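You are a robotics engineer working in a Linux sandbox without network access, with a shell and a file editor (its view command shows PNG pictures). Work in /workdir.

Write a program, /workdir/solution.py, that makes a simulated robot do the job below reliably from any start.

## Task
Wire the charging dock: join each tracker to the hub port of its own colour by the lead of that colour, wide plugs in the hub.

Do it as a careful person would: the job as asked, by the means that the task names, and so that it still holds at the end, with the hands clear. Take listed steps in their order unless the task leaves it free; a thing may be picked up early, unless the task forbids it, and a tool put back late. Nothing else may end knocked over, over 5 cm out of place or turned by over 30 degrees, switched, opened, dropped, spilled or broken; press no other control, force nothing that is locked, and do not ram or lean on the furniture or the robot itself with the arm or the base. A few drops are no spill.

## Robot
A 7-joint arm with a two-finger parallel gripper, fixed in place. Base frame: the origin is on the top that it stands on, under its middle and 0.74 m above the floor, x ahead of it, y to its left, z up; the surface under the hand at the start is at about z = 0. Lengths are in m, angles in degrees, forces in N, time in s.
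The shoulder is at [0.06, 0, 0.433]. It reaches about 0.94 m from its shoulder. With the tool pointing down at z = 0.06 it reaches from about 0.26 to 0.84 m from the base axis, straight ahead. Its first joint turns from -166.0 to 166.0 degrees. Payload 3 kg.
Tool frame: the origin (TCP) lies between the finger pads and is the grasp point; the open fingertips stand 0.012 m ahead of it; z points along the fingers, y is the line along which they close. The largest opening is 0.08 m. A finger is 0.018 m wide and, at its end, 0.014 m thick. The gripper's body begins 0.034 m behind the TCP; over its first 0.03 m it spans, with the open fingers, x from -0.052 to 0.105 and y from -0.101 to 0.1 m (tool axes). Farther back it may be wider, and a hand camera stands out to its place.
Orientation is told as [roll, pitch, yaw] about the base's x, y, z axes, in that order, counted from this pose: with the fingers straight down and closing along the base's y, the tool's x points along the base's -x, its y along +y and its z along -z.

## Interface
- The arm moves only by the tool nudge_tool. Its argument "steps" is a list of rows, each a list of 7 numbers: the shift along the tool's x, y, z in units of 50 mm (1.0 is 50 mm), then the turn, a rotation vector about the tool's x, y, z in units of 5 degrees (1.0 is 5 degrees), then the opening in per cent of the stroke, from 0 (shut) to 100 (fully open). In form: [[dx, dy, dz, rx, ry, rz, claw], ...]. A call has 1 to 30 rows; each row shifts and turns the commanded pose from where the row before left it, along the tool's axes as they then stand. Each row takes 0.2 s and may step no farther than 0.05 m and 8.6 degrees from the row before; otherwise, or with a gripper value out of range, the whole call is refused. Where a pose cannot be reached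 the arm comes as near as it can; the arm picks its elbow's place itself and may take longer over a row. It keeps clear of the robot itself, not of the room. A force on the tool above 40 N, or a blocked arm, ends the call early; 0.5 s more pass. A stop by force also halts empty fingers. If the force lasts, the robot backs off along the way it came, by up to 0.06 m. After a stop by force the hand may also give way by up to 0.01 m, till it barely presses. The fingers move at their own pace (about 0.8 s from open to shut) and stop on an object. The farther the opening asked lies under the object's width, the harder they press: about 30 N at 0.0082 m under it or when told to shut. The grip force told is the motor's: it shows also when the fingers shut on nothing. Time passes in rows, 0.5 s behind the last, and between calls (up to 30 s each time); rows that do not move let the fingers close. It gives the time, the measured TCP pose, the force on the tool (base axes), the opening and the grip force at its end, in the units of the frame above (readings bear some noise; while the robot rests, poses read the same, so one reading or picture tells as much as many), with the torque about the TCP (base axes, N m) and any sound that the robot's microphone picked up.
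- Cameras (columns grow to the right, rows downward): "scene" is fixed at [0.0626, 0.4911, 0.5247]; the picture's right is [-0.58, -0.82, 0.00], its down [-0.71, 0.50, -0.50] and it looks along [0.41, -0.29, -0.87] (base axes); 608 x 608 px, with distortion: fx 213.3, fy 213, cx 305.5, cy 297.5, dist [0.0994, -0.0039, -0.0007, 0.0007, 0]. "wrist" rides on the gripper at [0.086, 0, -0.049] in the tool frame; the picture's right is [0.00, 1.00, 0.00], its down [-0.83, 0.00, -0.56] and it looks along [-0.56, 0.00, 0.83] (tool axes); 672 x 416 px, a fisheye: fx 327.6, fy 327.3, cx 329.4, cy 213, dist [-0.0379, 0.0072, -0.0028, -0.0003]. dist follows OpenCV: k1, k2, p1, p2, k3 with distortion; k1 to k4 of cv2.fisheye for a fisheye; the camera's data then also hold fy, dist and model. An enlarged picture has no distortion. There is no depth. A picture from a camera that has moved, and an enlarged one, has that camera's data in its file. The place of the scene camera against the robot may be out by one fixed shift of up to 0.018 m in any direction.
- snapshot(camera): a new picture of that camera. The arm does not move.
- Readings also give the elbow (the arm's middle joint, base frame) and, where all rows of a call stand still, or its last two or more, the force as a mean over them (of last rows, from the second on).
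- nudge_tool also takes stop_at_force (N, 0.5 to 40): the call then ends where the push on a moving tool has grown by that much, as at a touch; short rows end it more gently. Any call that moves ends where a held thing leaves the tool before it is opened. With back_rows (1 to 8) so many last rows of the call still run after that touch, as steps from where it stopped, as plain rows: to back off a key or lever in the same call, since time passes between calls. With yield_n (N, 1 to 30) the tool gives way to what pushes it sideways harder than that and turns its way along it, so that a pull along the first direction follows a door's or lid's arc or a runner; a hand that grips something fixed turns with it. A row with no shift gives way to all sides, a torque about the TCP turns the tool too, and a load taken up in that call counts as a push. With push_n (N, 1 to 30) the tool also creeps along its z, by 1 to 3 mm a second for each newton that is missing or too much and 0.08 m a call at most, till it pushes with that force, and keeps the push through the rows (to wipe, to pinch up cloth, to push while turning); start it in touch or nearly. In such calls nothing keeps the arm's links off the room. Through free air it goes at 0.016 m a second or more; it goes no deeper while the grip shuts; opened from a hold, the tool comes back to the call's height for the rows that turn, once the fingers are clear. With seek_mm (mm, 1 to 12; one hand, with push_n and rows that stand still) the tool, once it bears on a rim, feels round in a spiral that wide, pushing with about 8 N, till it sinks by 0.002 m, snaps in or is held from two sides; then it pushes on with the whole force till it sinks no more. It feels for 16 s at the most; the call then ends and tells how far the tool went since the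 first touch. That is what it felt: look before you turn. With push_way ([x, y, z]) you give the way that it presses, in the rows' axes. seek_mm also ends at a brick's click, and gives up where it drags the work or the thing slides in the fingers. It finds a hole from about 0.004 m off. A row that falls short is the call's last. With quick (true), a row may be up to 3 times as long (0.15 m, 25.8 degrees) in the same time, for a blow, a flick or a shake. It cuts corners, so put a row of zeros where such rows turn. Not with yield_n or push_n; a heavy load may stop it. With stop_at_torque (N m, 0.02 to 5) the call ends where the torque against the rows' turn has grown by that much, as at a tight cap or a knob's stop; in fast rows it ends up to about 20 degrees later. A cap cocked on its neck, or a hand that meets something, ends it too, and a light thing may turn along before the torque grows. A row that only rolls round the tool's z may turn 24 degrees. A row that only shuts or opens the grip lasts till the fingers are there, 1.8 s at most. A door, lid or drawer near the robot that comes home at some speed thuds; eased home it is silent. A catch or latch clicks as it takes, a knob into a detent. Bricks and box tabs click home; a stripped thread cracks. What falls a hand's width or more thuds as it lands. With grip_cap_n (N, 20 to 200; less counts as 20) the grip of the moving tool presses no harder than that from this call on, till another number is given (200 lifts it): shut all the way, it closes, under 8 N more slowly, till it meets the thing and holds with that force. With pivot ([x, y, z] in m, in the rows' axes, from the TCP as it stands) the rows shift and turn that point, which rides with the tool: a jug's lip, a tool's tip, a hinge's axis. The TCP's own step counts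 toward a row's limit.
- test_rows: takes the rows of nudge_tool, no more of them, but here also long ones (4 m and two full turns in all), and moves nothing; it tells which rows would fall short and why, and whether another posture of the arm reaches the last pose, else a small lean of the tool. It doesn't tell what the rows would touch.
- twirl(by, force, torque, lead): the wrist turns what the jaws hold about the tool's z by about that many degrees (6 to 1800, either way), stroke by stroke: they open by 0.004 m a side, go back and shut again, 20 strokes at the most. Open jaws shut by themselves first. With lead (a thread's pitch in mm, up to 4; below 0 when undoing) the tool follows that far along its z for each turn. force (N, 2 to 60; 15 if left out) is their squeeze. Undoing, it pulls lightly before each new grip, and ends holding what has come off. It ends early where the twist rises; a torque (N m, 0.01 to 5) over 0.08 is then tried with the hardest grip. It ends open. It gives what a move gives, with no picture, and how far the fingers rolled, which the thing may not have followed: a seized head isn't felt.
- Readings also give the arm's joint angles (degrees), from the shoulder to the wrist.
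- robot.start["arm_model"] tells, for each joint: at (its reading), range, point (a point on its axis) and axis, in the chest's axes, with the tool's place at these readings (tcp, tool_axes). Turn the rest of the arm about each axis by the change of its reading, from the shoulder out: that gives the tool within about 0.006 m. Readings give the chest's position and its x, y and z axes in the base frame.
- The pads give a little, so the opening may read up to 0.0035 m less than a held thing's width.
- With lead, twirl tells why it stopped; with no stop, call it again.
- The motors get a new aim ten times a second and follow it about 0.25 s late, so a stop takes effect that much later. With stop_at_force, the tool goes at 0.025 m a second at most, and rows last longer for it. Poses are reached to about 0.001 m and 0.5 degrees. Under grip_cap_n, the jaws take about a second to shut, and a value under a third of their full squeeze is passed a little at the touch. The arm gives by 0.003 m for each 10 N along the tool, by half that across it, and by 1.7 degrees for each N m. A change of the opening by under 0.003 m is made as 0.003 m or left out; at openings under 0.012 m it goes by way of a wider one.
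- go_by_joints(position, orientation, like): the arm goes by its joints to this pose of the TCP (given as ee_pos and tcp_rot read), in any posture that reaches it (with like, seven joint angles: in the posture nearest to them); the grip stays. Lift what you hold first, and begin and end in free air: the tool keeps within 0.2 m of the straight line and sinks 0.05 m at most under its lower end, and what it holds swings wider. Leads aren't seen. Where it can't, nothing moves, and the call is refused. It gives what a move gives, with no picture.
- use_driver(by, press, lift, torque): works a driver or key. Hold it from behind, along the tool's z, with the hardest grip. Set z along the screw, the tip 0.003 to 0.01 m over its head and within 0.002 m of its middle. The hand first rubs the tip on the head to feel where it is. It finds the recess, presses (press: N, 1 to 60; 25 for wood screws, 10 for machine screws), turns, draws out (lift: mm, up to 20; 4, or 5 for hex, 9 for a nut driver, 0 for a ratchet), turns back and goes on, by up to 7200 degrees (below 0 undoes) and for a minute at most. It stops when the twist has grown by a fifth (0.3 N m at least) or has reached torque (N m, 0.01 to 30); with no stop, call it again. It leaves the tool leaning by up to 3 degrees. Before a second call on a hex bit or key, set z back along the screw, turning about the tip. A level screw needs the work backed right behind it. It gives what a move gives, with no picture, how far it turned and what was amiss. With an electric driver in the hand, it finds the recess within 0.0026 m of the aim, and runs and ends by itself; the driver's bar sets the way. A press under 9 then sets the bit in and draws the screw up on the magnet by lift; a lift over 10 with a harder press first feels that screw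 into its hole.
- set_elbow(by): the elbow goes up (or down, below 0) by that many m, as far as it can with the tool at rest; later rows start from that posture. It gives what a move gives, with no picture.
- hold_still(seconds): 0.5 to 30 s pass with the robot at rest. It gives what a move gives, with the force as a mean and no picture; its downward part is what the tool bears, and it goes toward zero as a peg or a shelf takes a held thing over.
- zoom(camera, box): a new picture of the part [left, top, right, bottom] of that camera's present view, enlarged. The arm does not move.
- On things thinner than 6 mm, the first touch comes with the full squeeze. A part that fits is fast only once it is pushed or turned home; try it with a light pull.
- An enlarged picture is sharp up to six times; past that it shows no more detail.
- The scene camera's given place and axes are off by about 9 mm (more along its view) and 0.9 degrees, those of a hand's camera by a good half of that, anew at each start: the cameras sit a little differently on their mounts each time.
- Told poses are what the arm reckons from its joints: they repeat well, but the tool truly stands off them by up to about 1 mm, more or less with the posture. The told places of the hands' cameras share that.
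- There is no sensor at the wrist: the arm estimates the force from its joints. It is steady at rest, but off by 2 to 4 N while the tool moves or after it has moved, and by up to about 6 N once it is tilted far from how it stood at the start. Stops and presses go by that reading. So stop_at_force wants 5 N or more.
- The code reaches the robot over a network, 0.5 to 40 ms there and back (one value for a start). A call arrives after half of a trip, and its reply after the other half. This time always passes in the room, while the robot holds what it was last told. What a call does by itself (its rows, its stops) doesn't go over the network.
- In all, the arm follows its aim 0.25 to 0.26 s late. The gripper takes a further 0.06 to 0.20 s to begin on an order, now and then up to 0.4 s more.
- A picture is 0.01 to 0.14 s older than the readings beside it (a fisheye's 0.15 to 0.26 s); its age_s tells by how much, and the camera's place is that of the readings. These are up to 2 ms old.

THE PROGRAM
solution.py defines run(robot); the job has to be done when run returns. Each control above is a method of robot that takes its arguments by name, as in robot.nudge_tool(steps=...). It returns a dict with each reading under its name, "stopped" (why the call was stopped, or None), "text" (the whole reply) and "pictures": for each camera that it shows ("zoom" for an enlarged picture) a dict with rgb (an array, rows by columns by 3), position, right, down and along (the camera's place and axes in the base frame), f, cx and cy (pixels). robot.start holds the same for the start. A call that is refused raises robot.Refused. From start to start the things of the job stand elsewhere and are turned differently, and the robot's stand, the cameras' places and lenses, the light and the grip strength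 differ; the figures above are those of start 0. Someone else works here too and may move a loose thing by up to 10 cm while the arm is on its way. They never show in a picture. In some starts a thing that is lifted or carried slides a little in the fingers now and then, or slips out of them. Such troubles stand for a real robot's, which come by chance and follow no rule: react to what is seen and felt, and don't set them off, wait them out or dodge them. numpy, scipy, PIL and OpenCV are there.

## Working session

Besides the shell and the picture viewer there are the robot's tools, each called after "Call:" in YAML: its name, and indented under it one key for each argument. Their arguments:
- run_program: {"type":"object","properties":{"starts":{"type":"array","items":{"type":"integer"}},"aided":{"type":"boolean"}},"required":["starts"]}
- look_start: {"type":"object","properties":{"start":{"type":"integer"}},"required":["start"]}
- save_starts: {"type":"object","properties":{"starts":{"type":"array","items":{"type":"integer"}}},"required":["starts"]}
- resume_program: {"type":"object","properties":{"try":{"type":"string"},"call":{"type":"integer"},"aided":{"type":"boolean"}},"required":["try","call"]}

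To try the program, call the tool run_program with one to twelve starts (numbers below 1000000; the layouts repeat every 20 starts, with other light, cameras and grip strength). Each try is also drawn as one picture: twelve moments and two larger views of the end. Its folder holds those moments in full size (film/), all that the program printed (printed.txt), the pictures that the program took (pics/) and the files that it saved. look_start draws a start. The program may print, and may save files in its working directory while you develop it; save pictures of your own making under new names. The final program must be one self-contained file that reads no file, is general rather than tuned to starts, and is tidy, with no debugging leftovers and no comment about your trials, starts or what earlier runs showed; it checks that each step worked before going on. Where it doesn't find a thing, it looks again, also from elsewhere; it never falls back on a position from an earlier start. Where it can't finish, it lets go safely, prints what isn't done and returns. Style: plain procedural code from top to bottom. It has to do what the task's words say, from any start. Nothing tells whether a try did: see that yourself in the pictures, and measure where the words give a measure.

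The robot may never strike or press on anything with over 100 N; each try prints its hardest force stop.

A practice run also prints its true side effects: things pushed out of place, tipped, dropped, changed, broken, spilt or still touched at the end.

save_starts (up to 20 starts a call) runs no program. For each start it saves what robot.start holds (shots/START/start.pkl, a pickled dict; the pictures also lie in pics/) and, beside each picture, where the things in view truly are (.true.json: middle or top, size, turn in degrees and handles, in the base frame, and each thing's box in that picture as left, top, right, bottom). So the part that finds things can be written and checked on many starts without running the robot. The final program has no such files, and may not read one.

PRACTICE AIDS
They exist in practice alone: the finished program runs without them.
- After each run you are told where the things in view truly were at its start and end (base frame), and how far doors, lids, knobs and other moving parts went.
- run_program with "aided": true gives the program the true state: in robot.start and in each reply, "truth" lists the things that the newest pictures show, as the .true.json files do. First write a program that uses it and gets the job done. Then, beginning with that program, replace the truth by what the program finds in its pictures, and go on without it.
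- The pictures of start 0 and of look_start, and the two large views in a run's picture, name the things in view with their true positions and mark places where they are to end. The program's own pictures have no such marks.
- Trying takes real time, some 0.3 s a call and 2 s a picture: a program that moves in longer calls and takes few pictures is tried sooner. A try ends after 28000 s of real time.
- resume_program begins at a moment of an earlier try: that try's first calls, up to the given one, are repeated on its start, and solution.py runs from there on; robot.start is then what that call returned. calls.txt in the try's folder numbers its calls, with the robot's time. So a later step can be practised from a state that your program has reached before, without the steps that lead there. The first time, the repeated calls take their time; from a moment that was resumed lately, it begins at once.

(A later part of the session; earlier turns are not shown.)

```bash
cd /workdir; cat src/d_qheld.py src/e_bench.py
```

```text
# ---------------------------------------------------------------- seeing the plug in the hand

def hull_marks(corners, radius):
    """Marks along the edges of a convex body that is rounded off by radius.

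    A row holds the mark's place, the normals of the two faces that meet there, the edge's direction, and the radius."""
    hull, marks = ConvexHull(corners), []
    for face, corner in itertools.product(range(len(hull.simplices)), range(3)):
        other = hull.neighbors[face, corner]
        normals = hull.equations[[face, other], :3]
        a, b = corners[np.delete(hull.simplices[face], corner)]
        count = round(np.linalg.norm(b - a) / 0.0022) * (other > face and normals[0] @ normals[1] < 0.999)
        marks += [np.r_[a + (b - a) * (index + 0.5) / count, normals.ravel(), unit(b - a), radius] for index in range(count)]
    return marks


@functools.lru_cache(maxsize=None)
def plug_marks(kind):
    """The marks on a plug's body and on its metal tip, without those that the tip hides."""
    sides, front, radius = np.array([-0.5, 0.5]), 0.0134, 0.0014
    (width, thickness), (tip_width, tip_thickness) = BODY[kind], METAL[kind]
    body = box_corners((SHOULDER + radius, front - radius), sides * (width - 2 * radius), sides * (thickness - 2 * radius))
    metal = np.vstack([box_corners((front, TIP[kind] - 0.0022), sides * tip_width, sides * tip_thickness),
                       box_corners((TIP[kind],), sides * (tip_width - tip_thickness / 4), sides * tip_thickness / 2)])
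    shown = [mark for mark in hull_marks(body, radius) if mark[0] < front - 1.1 * radius or abs(mark[1]) > tip_width / 2]
    return np.array(shown + hull_marks(metal, 0))


def sharp_edges(view):
    """For each of some directions, a picture that is near 1 on sharp edges that run that way. Soft shadows don't count.

    Gives the view at half its size, and the stack of pictures with the edges spread more and less widely."""
    image = cv2.resize(np.sqrt(view["rgb"].astype(np.float32) + 20), None, fx=0.5, fy=0.5, interpolation=cv2.INTER_AREA)
    y, x = np.mgrid[-12:13, -12:13]
    layers = []
    for angle in np.arange(EDGE_DIRECTIONS) * np.pi / EDGE_DIRECTIONS:
        along, across = x * np.cos(angle) + y * np.sin(angle), y * np.cos(angle) - x * np.sin(angle)
        step, beside = across * np.exp(-(along / 6) ** 2 - (across / 1.4) ** 2), np.exp(-(along / 2) ** 2 - (np.abs(across) - 3.5) ** 2)
        edge = np.linalg.norm(cv2.filter2D(image, -1, 2 * step / np.abs(step).sum()), axis=-1)
        edge = np.maximum(edge - 1.3 * cv2.filter2D(edge, -1, beside / beside.sum()), 0)
        layers.append(edge / (edge + 0.15))
    stack = np.vstack(layers)
    spread = [cv2.GaussianBlur(cv2.dilate(stack, cv2.getStructuringElement(cv2.MORPH_ELLIPSE, (2 * size + 1,) * 2)), (0, 0), 0.7 * size)
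              for size in (4, 2, 1)]
    return dict(view, focal=view["focal"] / 2, cx=view["cx"] / 2 - 0.25, cy=view["cy"] / 2 - 0.25), spread + [stack]


def held_scores(view, stack, marks, poses):
    """How well the outline of a plug at each pose lies on the edges of the picture, up to 1."""
    frames = plug_frames(poses)
    eyes = np.einsum("nij,nj->ni", frames, view["centre"] - poses[:, :3])
    places, left, right, directions, radii = np.split(marks, (3, 6, 9, 12), 1)
    facing_left, facing_right = (eyes @ normals.T - (places * normals).sum(1) for normals in (left, right))
    pose, mark = np.nonzero(facing_left * facing_right < 0)
    outward = unit(np.abs(facing_right[pose, mark, None]) * left[mark] + np.abs(facing_left[pose, mark, None]) * right[mark])
    dashes = np.stack([places[mark] + radii[mark] * outward + end * directions[mark] for end in (-0.001, 0.001)], 1)
    pixels = project(view, dashes @ frames[pose] + poses[pose, None, :3])
    dx, dy = (pixels[:, 1] - pixels[:, 0]).T
    layer, size = np.round(np.arctan2(dy, dx) * EDGE_DIRECTIONS / np.pi) % EDGE_DIRECTIONS, stack.shape[1]
    found = sample(stack, np.clip(pixels.mean(1), 0, size - 1) + np.outer(layer, (0, size)))
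    return np.bincount(pose, np.hypot(dx, dy) * found, len(poses)) / (np.bincount(pose, np.hypot(dx, dy), len(poses)) + 60)


def fit_held(view, stacks, kind, expected, play, count):
    """The best pose of a held plug, refined from that many unlike guesses: (score, pose). The rows of play are its likely errors."""
    marks = plug_marks(kind)

    def ranked(stage, guesses):
        return guesses[np.argsort(0.002 * (guesses ** 2).sum(1) - held_scores(view, stacks[stage], marks, expected + guesses @ play))]

    firsts = []
    for guess in ranked(0, 1.3 * np.random.default_rng(0).normal(size=(1500 * count, len(play))))[:200]:
        if all(np.linalg.norm(guess - other) > 1.2 for other in firsts):
            firsts.append(guess)
    ends = [narrow_down(ranked, first, 0.1 * np.eye(len(play)), np.repeat(range(len(stacks)), 3), 30 * len(play)) for first in firsts[:count]]
    pose = expected + ranked(-1, np.array(ends))[0] @ play
    return float(held_scores(view, stacks[-1], marks, pose[None])[0]), pose


# ---------------------------------------------------------------- keeping track of the bench

def missing(bench, colour):
    return [kind for kind in TIP if (colour, kind) not in bench["seated"]]


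def seats(bench, colour):
    return [bench["ports"][colour, kind] for kind in TIP if (colour, kind) in bench["seated"]]


def port_of(plug):
    return plug["colour"], plug["kind"]


def mate_of(port):
    return port[0], "wide" if port[1] == "narrow" else "narrow"


def lost_ports(bench):
    return [port for port in bench["ports"] if port not in bench["seated"] and port not in map(port_of, bench["plugs"])]


@functools.lru_cache(maxsize=None)
def map_points():
    columns, rows = np.meshgrid(np.arange(MAP_SHAPE[1]), np.arange(MAP_SHAPE[0]))
    return np.stack([MAP_CORNER[0] + columns * MAP_CELL, MAP_CORNER[1] + rows * MAP_CELL, 0 * rows + 0.003], -1)


def plainly_seen(view, evidence, point, margin):
    """Whether a place on the bench lies in the picture with that much room round it, and not behind the hand."""
    pixels = project(view, point + margin * box_corners((-1, 1), (0, 1), (0,)))
    ahead = project(view, point + margin * WAY)
    return in_picture(view, np.vstack([pixels, ahead])).all() and sample(evidence["clear"], pixels).min() > 0.5


def update_plugs(bench, view, evidence, colour):
    """Merge what a picture shows of a colour's loose plugs with what was known of them."""
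    kinds = missing(bench, colour)
    fresh = [plug for plug in find_plugs(view, evidence, colour, seats(bench, colour))
             if plainly_seen(view, evidence, plug["pose"][:3], 0.012) and abs(plug["pose"][0]) < 0.40 and plug["pose"][1] < 0.29]
    older = [plug for plug in bench["plugs"] if plug["colour"] == colour and not plainly_seen(view, evidence, plug["pose"][:3], 0.02)]
    for plug in older:
        plug["score"] = min(plug["score"], 0.7)
    kept = []
    for plug in sorted(fresh + older, key=lambda p: -p["score"]):
        if len(kept) < len(kinds) and all(np.linalg.norm(plug["pose"][:2] - other["pose"][:2]) > 0.011 for other in kept):
            kept.append(plug)
    kept.sort(key=lambda p: -p["wideness"])
    if len(kept) == 1 and kept[0]["wideness"] < 0:
        kinds = kinds[-1:]
    for plug, kind in zip(kept, kinds):
        plug["kind"] = kind
    bench["plugs"] = [plug for plug in bench["plugs"] if plug["colour"] != colour] + kept


def look_down(arm, bench, x, y, height, size):
    """Take a picture from straight above a place and enter the leads and plugs in it: (view, evidence)."""
    camera_to(arm, np.array([x, y, height]), WAY, np.clip(np.degrees(np.arctan2(y + 0.01, height)), 22, 32))
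    view = look(arm, size, (330, 170))
    evidence = bench_evidence(view)
    pixels = project(view, map_points())
    seen = in_picture(view, pixels) & (sample(evidence["clear"], pixels) > 0.9)
    for colour in COLOURS:
        bench["map"][colour][seen] = sample(evidence["cords"][colour], pixels[seen]) > 0.55
        if missing(bench, colour):
            update_plugs(bench, view, evidence, colour)
    return view, evidence


def along_the_dock(arm, bench, count):
    """Places spread along the row of ports, the nearer end first."""
    places = np.linspace(min(bench["ports"].values()) + 0.03, max(bench["ports"].values()), count)
    return places if arm["pos"][0] < places.mean() else places[::-1]


def survey(arm, bench, closely=False):
    """Look over the whole bench in front of the dock."""
    bench["plugs"] = []
    if not closely:
        for x in along_the_dock(arm, bench, 3):
            look_down(arm, bench, x, 0.14, 0.27, 330)
    else:
        for y in (0.06, 0.17):
            for x in along_the_dock(arm, bench, 4):
                look_down(arm, bench, 1.15 * x, y, 0.21, 320)
    print("survey", [(p["colour"][0] + p["kind"][0], round(p["score"], 2), *(p["pose"][:2] * 1000).round().astype(int).tolist(), round((np.degrees(p["pose"][3]) + 270) % 360 - 180)) for p in bench["plugs"]])  #dbg


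def inspect(arm, bench, plug):
    """Look at a plug from right above: (plug, view, evidence), or None where it isn't there any more, and then it is forgotten."""
    for _ in range(3):
        place = plug["pose"][:3]
        x, y, _ = place - 0.025 * heading(plug["pose"][3])
        view, evidence = look_down(arm, bench, x, np.clip(y, 0.075, 0.19), 0.21, 330)
        near = [other for other in bench["plugs"]
                if other["colour"] == plug["colour"] and plainly_seen(view, evidence, other["pose"][:3], 0.012)
                and (other["kind"] == plug["kind"] or np.linalg.norm(other["pose"][:3] - place) < 0.025)]
        if not near:
            bench["plugs"] = [other for other in bench["plugs"] if other is not plug]
            return None
        plug = min(near, key=lambda other: np.linalg.norm(other["pose"][:3] - place) + 0.03 * (other["kind"] != plug["kind"]))
        if np.linalg.norm(plug["pose"][:3] - place) < 0.025:
            break
    return plug, view, evidence


def guess_plug(arm, bench, port):
    """Follow the cord of a plug that doesn't show from its other end, and take the plug to lie where the cord is lost to view.

    Gives (plug, view, evidence), or None where the other end isn't known either."""
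    ends = [plug["pose"] for plug in bench["plugs"] if port_of(plug) == mate_of(port)]
    if mate_of(port) in bench["seated"]:
        ends = [home_pose(bench, mate_of(port))]
    if not ends:
        return None
    end = ends[0]
    middle = np.mean(np.r_[map_points()[bench["map"][port[0]] > 0, 0], end[0]])
    x, y, _ = (np.clip(middle, end[0] - 0.1, end[0] + 0.1), 0.12, 0) + 0.025 * heading(2.0 * bench["tries"][port])
    view, evidence = look_down(arm, bench, x, y, 0.27, 400)
    places, directions, _ = follow_cord(view, evidence, port[0], end, lying, CORD_LENGTH, gap=0.15)
    pose = np.r_[places[-1, :2] - COLLAR_END * heading(directions[-1])[:2], LYING_Z, directions[-1]]
    return {"colour": port[0], "kind": port[1], "pose": pose, "score": 0.0, "on edge": False, "wideness": 0.0,
            "hidden cord": min(CORD_LENGTH - CORD_STEP * len(places), 0.08)}, view, evidence


def home_pose(bench, port):
    return np.array([bench["ports"][port], SEATED_Y, PORT_Z, WAY_YAW])


def judge_seat(view, evidence, bench, port):
    """Enter whether a picture from above shows this plug in its port, and whether it stands proud or askew. Gives its pose.

    The more often it was pressed again, the more of that is put down to the picture and to the pull of its cord."""
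    home, fits = home_pose(bench, port), []
    for turn in (0, -0.2, 0.2):
        score, pose = fit_plug(view, evidence[port[0]], plug_outline(*BODY[port[1]]), home + (-SEATED_Y * turn, 0, 0, turn),
                               (0.0007, 0.003, 0.04))
        fits.append((score - abs(turn) / 2, pose))
    score, pose = max(fits, key=lambda fit: fit[0])
    askew = pose[3] - WAY_YAW
    print("seat", *port, round(score, 2), ((pose - home) * 1000).round(1))  #dbg
    bench["seated"].discard(port)
    bench["proud"].discard(port)
    if score > 0.45 and abs(pose[0] + pose[1] * askew - home[0]) < 0.003 and pose[1] < TIP[port[1]] + 0.001:
        bench["seated"].add(port)
        bench["plugs"] = [plug for plug in bench["plugs"] if port_of(plug) != port]
        pressed = bench["reseated"][port]
        if pose[1] > min(bench["limits"][port], SEATED_Y + 0.0012 + 0.0009 * pressed) or abs(askew) > 0.12 + 0.06 * pressed:
            bench["proud"].add(port)
    return pose


def look_at_seat(arm, bench, port):
    return judge_seat(*look_down(arm, bench, bench["ports"][port], 0.06, 0.21, 380), bench, port)


def confirm_seat(arm, bench, port):
    """Look at a plug that was just pushed, and note how far out it may show from now on. It isn't home before it has snapped."""
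    bench["seated"].add(port)
    if arm["snapped"]:
        bench["limits"][port] = SEATED_Y + 0.003
    pose = look_at_seat(arm, bench, port)
    if port not in bench["proud"]:
        bench["limits"][port] = np.clip(pose[1], SEATED_Y - 0.0008, SEATED_Y + 0.0005) + 0.0025


def check_seats(arm, bench):
    """Look at every plug that should be seated, and once more from right above at those that don't seem to be."""
    ports, places = sorted(bench["seated"]), along_the_dock(arm, bench, 3)
    for x in places:
        near = [port for port in ports if places[np.abs(places - bench["ports"][port]).argmin()] == x]
        if near:
            view, evidence = look_down(arm, bench, x, 0.035, 0.22, 380)
            for port in near:
                judge_seat(view, evidence, bench, port)
    for port in ports:
        if port not in bench["seated"] - bench["proud"]:
            look_at_seat(arm, bench, port)
    arm["popped"] = False


# ---------------------------------------------------------------- choosing the next plug

def covering(bench, colour, place):
    """How much the lead of that colour, once plugged in, would be in the way of taking a plug at this place."""
    a, b = bench["ports"][colour, "wide"], bench["ports"][colour, "narrow"]
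    share = np.linspace(0, 1, 60)
    bow = np.c_[a + (b - a) * np.interp(share, (0, 0.14, 0.4, 0.6, 0.86, 1), (0, 0.02, 0.35, 0.65, 0.98, 1)),
                np.interp(share, (0, 0.4, 0.5, 0.6, 1), (0, 0.14, 0.155, 0.14, 0))]
    x, y = place[:2]
    beneath = np.exp(-(min(abs(x - a), abs(x - b)) / 0.035) ** 2) * np.interp(y, (0.05, 0.09), (1.5, 0))
    return np.exp(-(np.linalg.norm(bow - (x, y), axis=1).min() / 0.02) ** 2) + beneath


def in_bight(bench, colour, place):
    """Whether a place lies between the two strands of a lead whose ends are both loose."""
    corners = [(plug["pose"][:3] - back * heading(plug["pose"][3]))[:2]
               for plug in bench["plugs"] if plug["colour"] == colour for back in (0, CORD_LENGTH / 2)]
    return len(corners) == 4 and cv2.pointPolygonTest(cv2.convexHull(np.float32(corners)), tuple(map(float, place[:2])), False) > 0


def overlap(bench, plug, colour):
    """1 where the lead of that colour lies over this plug's cord close behind it, -1 where it passes beneath, else 0.

    The upper cord shows in a gap of the lower one."""
    middle = (plug["pose"][:2] - 0.04 * heading(plug["pose"][3])[:2] - MAP_CORNER) / MAP_CELL
    own, other = (cv2.getRectSubPix(bench["map"][name], (141, 141), middle.round().tolist()) for name in (plug["colour"], colour))
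    own_gaps, other_gaps = (cv2.morphologyEx(part, cv2.MORPH_BLACKHAT, cv2.getStructuringElement(cv2.MORPH_ELLIPSE, (25, 25)))
                            for part in (own, other))
    cells = (other * own_gaps - own * other_gaps)[25:-25, 25:-25].sum()
    return np.sign(cells) * (abs(cells) > 5)


def first_end_price(bench, plug):
    """The trouble of beginning a lead with this plug: its mate should not come to lie under the port, nor far across it.

    A narrow mate near the dock is easily rolled onto its edge by a cord that is led across it."""
    price = 3 * (plug["on edge"] and bench["tries"][port_of(plug)] > 0)
    for mate in bench["plugs"]:
        if port_of(mate) == mate_of(port_of(plug)):
            port, side = bench["ports"][port_of(plug)], np.sign(mate["pose"][0] - plug["pose"][0])
            gap, span = side * (mate["pose"][0] - port), side * (bench["ports"][port_of(mate)] - port)
            price += 2 * np.exp(-(gap / 0.045) ** 2) + (gap < 0) * (1.5 * (span > 0) - 6 * gap) + np.interp(gap, (-0.16, -0.11), (5, 0))
            price += (mate["kind"] == "narrow" and gap < -0.03) * np.interp(mate["pose"][1], (0.08, 0.12), (3, 0))
    near = np.linalg.norm(map_points()[::2, ::2] - plug["pose"][:3], axis=-1) < 0.018
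    return price + sum(layer[::2, ::2][near].sum() for name, layer in bench["map"].items() if name != plug["colour"]) / 40


def held_back(bench, plug):
    """Whether a narrow plug waits for its wide mate, which is under way. Were it plugged in first, their cord would keep its twist."""
    mate = mate_of(port_of(plug))
    return plug["kind"] == "narrow" and mate not in bench["seated"] and 0 < bench["tries"][mate] < bench["patience"][mate]


def next_plug(bench):
    """Lead by lead from the hub outward, since finished leads crowd the bench before the hub.

    A plug that was just moved comes first. One that gives trouble waits, and so does a lead that another one lies on."""
    left = [plug for plug in bench["plugs"] if bench["tries"][port_of(plug)] < MOST_TRIES and not held_back(bench, plug)]
    pinned = {lower for upper, lower in bench["overlaps"] if not seats(bench, upper)}

    def rank(plug):
        colour, tries = plug["colour"], bench["tries"][port_of(plug)]
        return (port_of(plug) != bench["moved"], tries // 5 + (tries > 0 and plug["score"] < 0.5),
                -len(seats(bench, colour)), colour in pinned, abs(bench["middles"][colour]), first_end_price(bench, plug))

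    return min(left, key=rank, default=None)


def in_the_way(bench, plug):
    """A plug to lay aside before this one is plugged in: one that its lead would snare, or one that lies under its port."""
    colour, port = plug["colour"], bench["ports"][port_of(plug)]
    others = [other for other in bench["plugs"] if bench["tries"][port_of(other)] < 2]
    snared = [other for other in others
              if other["colour"] != colour and in_bight(bench, colour, other["pose"]) and overlap(bench, other, colour) < 0]
    beneath = [other for other in others if port_of(other) != port_of(plug) and abs(other["pose"][0] - port) < 0.042
               and other["pose"][1] < (0.085 if other["colour"] == colour else 0.05 * ("wide" in (plug["kind"], other["kind"])))]
    return next(iter(snared + beneath), None)
```

```bash
cd /workdir; cat src/f_grip.py
```

```text
# ---------------------------------------------------------------- choosing a grip

def hand_points(tip, axes, opening):
    """With the fingertips' middle at tip: the lowest corners of the hand, its camera and its fingers, with a little to spare."""
    body = [(x * side, y, z) for x, z in ((0.007, -0.033), (0.021, -0.033), (0.0255, -0.047), (0.03, -0.06))
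            for side in (-1, 1) for y in np.linspace(-0.104, 0.104, 27)]
    camera = [(x, y, z) for x, z in ((0.07, -0.056), (0.099, -0.038), (0.108, -0.055)) for y in (-0.024, 0, 0.024)]
    fingers = [(x, side * (opening / 2 + y), z) for x in (-0.01, 0, 0.01) for side in (-1, 1)
               for y, z in ((0, FINGERTIP), (0.007, FINGERTIP), (0.0155, FINGERTIP), (0.021, -0.012))]
    return np.array(body + camera + fingers) @ axes.T + tcp_of(tip, axes)


def hand_clear(arm, bench, tip, axes, opening):
    """Whether the fingertips can come straight down to this place past the dock, the seated plugs and the robot's plate."""
    points = hand_points(tip, axes, opening)
    x, y, z = points.T
    hit = (np.abs(x) < 0.305) & (((y < 0.001) & (z < HUB_TOP + 0.001)) | ((y < 0.007) & (z < 0.008)))
    for port in bench["seated"]:
        half = np.where(y < SEATED_Y - SHOULDER, BODY[port[1]][0] / 2, 0.004)
        hit |= (np.abs(x - bench["ports"][port]) < half + 0.0005) & (y < 0.038) & (z < PORT_Z + 0.006)
    return not (hit | (points @ arm["frame"].T + arm["origin"] < PLATE_CORNER).all(1)).any()


def beyond_the_dock(tip, axes):
    """How far the hand reaches out low past the ends of the dock, where other things stand."""
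    x, _, z = hand_points(tip, axes, 0.02).T
    return max(0.0, np.abs(x[z < 0.12]).max(initial=0) - 0.38)


def clutter_round(view, evidence, bench, plug, far_end, cord):
    """What lies and hangs round a plug and its cord: places on the bench with their weights, and places in the air.

    Far_end holds the places of its own lead's other end, where that is plugged in."""
    colour, frame = plug["colour"], plug_frames(plug["pose"])
    places = np.stack(np.meshgrid(plug["pose"][0] + np.arange(-80, 81) * 0.002, np.arange(135) * 0.002), -1)
    half = BODY[plug["kind"]][0] / 2 + 0.002
    weights, in_air = np.zeros(places.shape[:2]), np.zeros(places.shape[:2], bool)
    for name in COLOURS:
        layer = cord_layer(view, evidence, name, cord if name == colour else ())
        if name in (colour, "white"):
            hide(view, layer, box_corners((SHOULDER - 0.002 if name == colour else 0.011, 0.025), (-half, half), (-0.004, 0.004)) @ frame + plug["pose"][:3])
        if name == colour:
            hide(view, layer, box_corners((-0.026, SHOULDER), (-0.0055, 0.0055), (-0.002, 0.002)) @ frame + plug["pose"][:3])
        low, high = (in_picture(view, pixels) & (sample(layer, pixels) > 0.55) for pixels in (project(view, level(places)) for level in (lying, hanging)))
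        tied = len(seats(bench, name))
        if tied:
            in_air |= high & (places[..., 1] < 0.11)
            low &= (places[..., 1] > 0.075) | (tied == 1 and name != colour)
        weights = np.maximum(weights, low * (TIED if tied else LOOSE))
    for other in bench["plugs"]:
        if port_of(other) != port_of(plug):
            along, across = np.moveaxis((places - other["pose"][:2]) @ plug_frames(other["pose"])[:2, :2].T, -1, 0)
            weights[(np.abs(along - 0.003) < 0.019) & (np.abs(across) < BODY[other["kind"]][0] / 2)] = THICK
    known = [np.c_[np.full(40, bench["ports"][port]), np.linspace(0.005, 0.05, 40)] for port in bench["seated"]]
    return places[weights > 0], weights[weights > 0], np.vstack([places[in_air]] + known + 4 * [far_end[:, :2]])


def grip_options(plug, cord, directions, seen):
    """Ways to take a plug: by its body or collar for the port, or anywhere on it or its cord to move it on the bench.

    With a run-in the fingers land that much nearer the tip and sweep back, pushing leads off the plug, which may slide along.
    A plug that stands on its edge is taken for the port by rolling it flat to one side."""
    middle, yaw = plug["pose"][:3], plug["pose"][3]
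    width = BODY["on edge" if plug["on edge"] else plug["kind"]][0]
    holds = [("body", min(toe, 0.005 if run_in else 1) - 0.009 * np.cos(np.radians(tilt)), tilt, turn, run_in, price)
             for tilt, toe, price in ((14, 0.008, 0), (7, 0.008, 0.1), (14, 0.003, 0.3), (25, 0.009, 0.05), (35, 0.009, 0.3))
             for turn in range(-30, 31, 10) for run_in in (0, 0.014, 0.024, 0.034)]
    holds += [("collar", COLLAR_HOLD - abs(turn) / 8000, 7, turn, run_in, 0.5 + abs(turn) / 40)
              for turn in (-8, 0, 8) for run_in in (-0.002, 0.012, 0.024, 0.036, 0.048)]
    if plug["on edge"]:
        holds = []
    holds += [("any", place, tilt, turn + reverse, 0, 3 + reverse / 180 + abs(place) * 15 + tilt / 100)
              for place in (-0.024, -0.012, 0, 0.01, 0.02) for tilt in (7, 30) for turn in range(-45, 46, 15) for reverse in (0, 180)]
    options = []
    for hold, place, tilt, turn, run_in, price in holds if plug["score"] else ():
        askew = np.radians(abs((turn + 90) % 180 - 90))
        foremost = place + run_in + 0.009 + width / 2 * np.sin(askew)
        opening = (width if foremost > SHOULDER - 0.002 else 0.006) / np.cos(askew) + 0.022 * np.tan(askew) + 0.0065
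        options.append({"hold": hold, "place": place, "tilt": tilt, "yaw": yaw + np.radians(turn), "opening": opening,
                        "tip": middle + heading(yaw) * place, "run-in": heading(yaw) * run_in, "cord": 0.0,
                        "price": price + 4 * askew ** 2 + (0.2 + 8 * run_in if run_in > 0 else 0)})
    for index, tilt, turn in itertools.product(range(4, len(cord) - 2), (7, 20), (0, -0.4, 0.4)):
        if seen[index - 1:index + 2].all() and cord[index][1] < 0.232:
            used, facing = index * CORD_STEP + plug.get("hidden cord", 0), directions[index] + np.pi + turn
            options.append({"hold": "cord", "tilt": tilt, "yaw": facing + np.pi * (used > STIFF_CORD and np.sin(facing) > 0),
                            "opening": 0.0125 + 0.015 * abs(turn), "tip": cord[index], "run-in": np.zeros(3), "cord": used,
                            "stretch": cord[index - 2:index + 3], "price": 3.3 + 0.06 * index + abs(turn) + tilt / 100})
    for side, (tilt, place) in itertools.product((-1, 1), ((2, -0.001), (9, 0), (16, 0.001))) if plug["on edge"] else ():
        gap, aside = BODY[plug["kind"]][0] + 0.0015, side * np.cross(UP, heading(yaw))
        options.append({"hold": "rolling", "place": place, "tilt": tilt, "roll": 16 * side, "yaw": yaw, "opening": gap,
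                        "tip": middle + place * heading(yaw) - (gap / 2 + 0.001) * aside, "run-in": np.zeros(3), "cord": 0.0,
                        "draw": 1.1 * gap * aside, "price": 0.4 + tilt / 20})
    return options


def finger_zones(places, grips, margin):
    """For each grip and place, where the fingers land: whether it is between them, under one, or swept by the run-in."""
    yaws, openings = (np.array([[grip[key]] for grip in grips]) for key in ("yaw", "opening"))
    tips, run_ins = (np.array([grip[key] for grip in grips]) for key in ("tip", "run-in"))
    dx, dy = np.moveaxis(places - (tips + run_ins)[:, None, :2], -1, 0)
    ahead = dx * np.cos(yaws) + dy * np.sin(yaws)
    out = np.abs(dy * np.cos(yaws) - dx * np.sin(yaws)) - openings / 2
    level_with = (ahead > -0.012) & (ahead < 0.009 + margin)
    swept = (out < 0.0155) & (ahead <= -0.012) & (ahead > -0.012 - np.linalg.norm(run_ins, axis=1, keepdims=True))
    return level_with & (out < margin), level_with & (out >= margin) & (out < 0.0155), swept


def by_price(grips, low, weights, in_air):
    """The grips in the order of their price, to which is added what their fingers would catch, tread on or sweep."""
    between, under, swept = finger_zones(low, grips, 0.001)
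    prices = (between + under * np.where(weights == THICK, 1, 0.06 / weights) + 0.05 * swept) @ weights
    between, under, swept = finger_zones(in_air, grips, 0.003)
    prices += TIED * between.sum(1) + (under + swept / 3) @ np.interp(in_air[:, 1], (0.07, 0.11), (0.18, 0.06))
    return sorted((dict(grip, price=grip["price"] + price) for grip, price in zip(grips, prices)), key=lambda grip: grip["price"])


def carry_axes(grip):
    """The tool's axes with the held plug level and pointing into the ports. The pads set a body square, but not a collar."""
    return tool_axes(WAY, grip["tilt"], grip["roll"] if grip["hold"] == "collar" else 0)


def seated_tip(bench, plug, grip):
    """Where the fingertips are with the plug home in its port."""
    return np.array([bench["ports"][port_of(plug)], SEATED_Y - grip["place"], PORT_Z - plug["pose"][2] + grip["tip"][2]])


def fitted_in(arm, bench, plug, option):
    """The option as a grip, with the least roll that lifts the hand's near end over the dock. None where there is no room."""
    if option["hold"] == "rolling":
        grip = dict(option, axes=tool_axes(heading(option["yaw"]), option["tilt"], option["roll"]))
        room = all(hand_clear(arm, bench, tip, grip["axes"], grip["opening"]) and not beyond_the_dock(tip, grip["axes"]) and tip[1] < 0.225
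                   for tip in (grip["tip"], grip["tip"] + grip["draw"]))
        seat = seated_tip(bench, plug, dict(grip, tip=plug["pose"][:3]))
        return grip if room and hand_clear(arm, bench, seat, carry_axes(grip), BODY[plug["kind"]][0]) else None
    side = -np.sign(np.cos(option["yaw"]))
    thin = option["hold"] in ("cord", "collar") or option["opening"] < 0.014 or option["place"] < SHOULDER
    for roll in (0, 3) if thin else (0, 4, 8, 11):
        height = 0.009 * np.sin(np.radians(option["tilt"])) + (option["opening"] / 2 + 0.014) * np.sin(np.radians(roll))
        if roll and height > (0.003 if thin else 0.0075):
            break
        grip = dict(option, tip=above(option["tip"], height), roll=side * roll,
                    axes=tool_axes(heading(option["yaw"]), option["tilt"], side * roll))
        if all(hand_clear(arm, bench, grip["tip"] + share * grip["run-in"], grip["axes"], grip["opening"]) for share in (0, 1)):
            grip["price"] += 0.03 * roll + 15 * beyond_the_dock(grip["tip"], grip["axes"]) + 60 * max(grip["tip"][1] - 0.235, 0)
            if grip["hold"] in ("any", "cord"):
                return grip
            held = BODY[plug["kind"]][0] if grip["hold"] == "body" else 0.005
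            seat = seated_tip(bench, plug, grip)
            grip["price"] += 0.3 * (not hand_clear(arm, bench, seat, tool_axes(WAY, grip["tilt"] - 5), held))
            return grip if hand_clear(arm, bench, seat, carry_axes(grip), held) else None
    return None


def slack(bench, colour, place, used):
    """How much cord is to spare between a seated plug of that colour, if any, and a place that much cord from the other plug."""
    return min((CORD_LENGTH - 0.07 - used - np.hypot(place[0] - x, place[1] - 0.067) for x in seats(bench, colour)), default=1.0)


def crowding(bench, colour, places):
    """How much the other leads and plugs would be in the way of a plug of that colour at each of these places."""
    crowd = cv2.blur(np.max([layer * (0.4 if name == colour else 1) for name, layer in bench["map"].items()], 0), (46, 56))
    others = [name for name in COLOURS if name != colour]
    strung = [name for name in others if len(seats(bench, name)) == 2 or name in (bench["waiting"] or ())]
    return [30 * sample(crowd, (np.array([[x, y + 0.005]]) - MAP_CORNER) / MAP_CELL)[0]
            + sum(covering(bench, name, (x, y)) for name in strung) + sum(4 * in_bight(bench, name, (x, y)) for name in others)
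            + sum(3 * np.exp(-(np.linalg.norm(other["pose"][:2] - (x, y)) / 0.035) ** 2) for other in bench["plugs"])
            for x, y in places]


def drags(bench, plug, grip):
    """Shifts of a gripped cord that drag its plug over the bench, first those that leave it clearest of the other leads."""
    middle, start = lying(plug["pose"][:3]), lying(grip["tip"])
    shifts = [length * spin(turn * UP) @ unit(start - middle) for length in (0.03, 0.05, 0.07) for turn in np.arange(-3, 4) * 0.4]
    ends = [start + shift for shift in shifts if 0.05 < (start + shift)[1] < 0.235]
    places = [(end - np.linalg.norm(start - middle) * unit(end - middle))[:2] for end in ends]
    return [ends[index] - start for index in np.argsort(crowding(bench, plug["colour"], places))]


def haul(bench, plug, grip):
    """The shifts of a gripped cord that lift its plug back over the bench's edge and lay it down, as a short drag would slide back."""
    x = np.clip((seats(bench, plug["colour"]) + [grip["tip"][0]])[0], -0.2, 0.2)
    places = (above(grip["tip"], 0.04), (x, 0.14, 0.17), (x - 0.12 * np.sign(x), 0.14, 0.03))
    return [place - grip["tip"] for place in places]


def way_out(arm, bench, plug, grip, clutter):
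    """The shifts that draw a gripped plug out from under the dock's face and whatever lies or hangs over it ahead of the fingers.

    The fingers rise before the long part, so as to pass over the cords behind them."""
    middle, way = plug["pose"][:3], heading(plug["pose"][3])
    if grip["cord"] > STIFF_CORD and middle[1] > BENCH_EDGE:
        return haul(bench, plug, grip)
    along, across = ((clutter - middle[:2]) @ plug_frames(plug["pose"])[:2, :2].T).T
    over = along[(np.abs(across) < 0.011) & (along > (grip["tip"] - middle) @ way) & (along < 0.025)]
    under = max(0.005 - middle[1] - TIP[plug["kind"]] * way[1], 0.0)
    first = [0.001 * UP - under * WAY] if under else []
    if grip["hold"] == "cord":
        lift, back = (0.02 if grip["cord"] > STIFF_CORD else 0.04) * UP, 0.06 * unit(lying(grip["tip"]) - middle)
    elif len(over) > 2:
        lift, back = 0.012 * UP - under * WAY, -way * min(0.03 - over.min(), 0.06)
    else:
        return first
    least = min(slack(bench, plug["colour"], grip["tip"], grip["cord"]), 0)
    for shift in drags(bench, plug, grip) if grip["cord"] > STIFF_CORD else (back, 0.7 * back - 0.015 * WAY, 0.5 * back, -0.025 * WAY):
        if slack(bench, plug["colour"], grip["tip"] + shift, grip["cord"]) > least \
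                and all(hand_clear(arm, bench, grip["tip"] + lift + share * shift, grip["axes"], 0.016) for share in (0.5, 1)):
            return first + [lift, lift + shift]
    return first


def follow_arch(arm, bench, plug, grip, view):
    """A cord may arch over other leads. A second picture, from aside, tells how high it passes, and the grip is moved there."""
    aside = unit(np.cross(UP, grip["stretch"][-1] - grip["stretch"][0]))
    x, y, _ = grip["tip"] + 0.045 * aside * np.sign((grip["tip"] - view["centre"]) @ aside)
    other, evidence = look_down(arm, bench, x, np.clip(y, 0.06, 0.19), 0.21, 330)
    soft = cv2.GaussianBlur(evidence["cords"][plug["colour"]], (0, 0), 0.0008 * other["focal"] / other["centre"][2])
    stretches = np.array([on_level(view, project(view, grip["stretch"]), z) for z in np.arange(0.002, 0.05, 0.002)])
    scores = sample(soft, project(other, stretches)).mean(1)
    best = np.argmax(scores - 4 * stretches[:, 0, 2])
    print("arch", round(scores[best], 2), ((stretches[best, 2] - grip["tip"]) * 1000).round())  #dbg
    if scores[best] > 0.4:
        grip["tip"] = above(stretches[best, 2], max(grip["tip"][2], stretches[best, 2, 2] - 0.011))


def likeness(grip, old):
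    """What it adds to the price of a grip that the old one did no good."""
    if grip["hold"] != old["hold"]:
        return 0
    telling = "roll" if grip["hold"] == "rolling" else "tilt"
    return 1 + (grip[telling] == old[telling])


def plan_grip(arm, bench, plug, view, evidence):
    """The cheapest grip that the hand has room for and the arm can reach. Holds that missed cost more, and chance brings in others."""
    port, far_end = port_of(plug), np.zeros((0, 3))
    if mate_of(port) in bench["seated"]:
        places, _, seen = follow_cord(view, evidence, plug["colour"], home_pose(bench, mate_of(port)), hanging, 0.09)
        far_end = places[seen]
    cord = follow_cord(view, evidence, plug["colour"], plug["pose"], lying, 0.17, far_end)
    low, weights, in_air = clutter_round(view, evidence, bench, plug, far_end, cord[0])
    yaw = plug["pose"][3]  #dbg
    grips = [grip for grip in (fitted_in(arm, bench, plug, option) for option in grip_options(plug, *cord)) if grip]
    for grip, chance in zip(grips, np.random.default_rng(bench["tries"][port]).random(len(grips))):
        grip["price"] += 0.3 * max(bench["tries"][port] - 2, 0) * chance
        grip["price"] += sum(likeness(grip, old) for old in bench["missed"][port] if old)
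    refused = []
    for grip in by_price(grips, low, weights, in_air) if grips else ():
        if grip["price"] > 12 + bench["tries"][port] or any(angle_between(grip["axes"], axes) < 4 for axes in refused):
            continue
        pos = tcp_of(grip["tip"], grip["axes"])
        poses = [(above(pos), grip["axes"]), (pos, grip["axes"]), (above(pos), grip["axes"])]
        if grip["hold"] not in ("any", "cord"):
            home = tcp_of(seated_tip(bench, plug, grip), carry_axes(grip))
            poses += [(above(home - 0.04 * WAY), carry_axes(grip)), (home, carry_axes(grip))]
        if in_reach(arm, *poses):
            grip["way out"] = way_out(arm, bench, plug, grip, np.vstack([low, in_air]))
            print("grip", grip["hold"], "at %d tilt %d turn %d roll %d open %d" % (-grip["cord"] * 1000 or grip["place"] * 1000, grip["tilt"], (np.degrees(grip["yaw"] - yaw) + 180) % 360 - 180, grip["roll"], grip["opening"] * 1000), "run-in %d" % (grip["run-in"] @ heading(yaw) * 1000), "out", (grip["way out"][-1][:2] * 1000).round() if grip["way out"] else "[0. 0.]", "price %.2f" % grip["price"], "refused", len(refused))  #dbg
            return grip
        refused.append(grip["axes"])
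    return None
```

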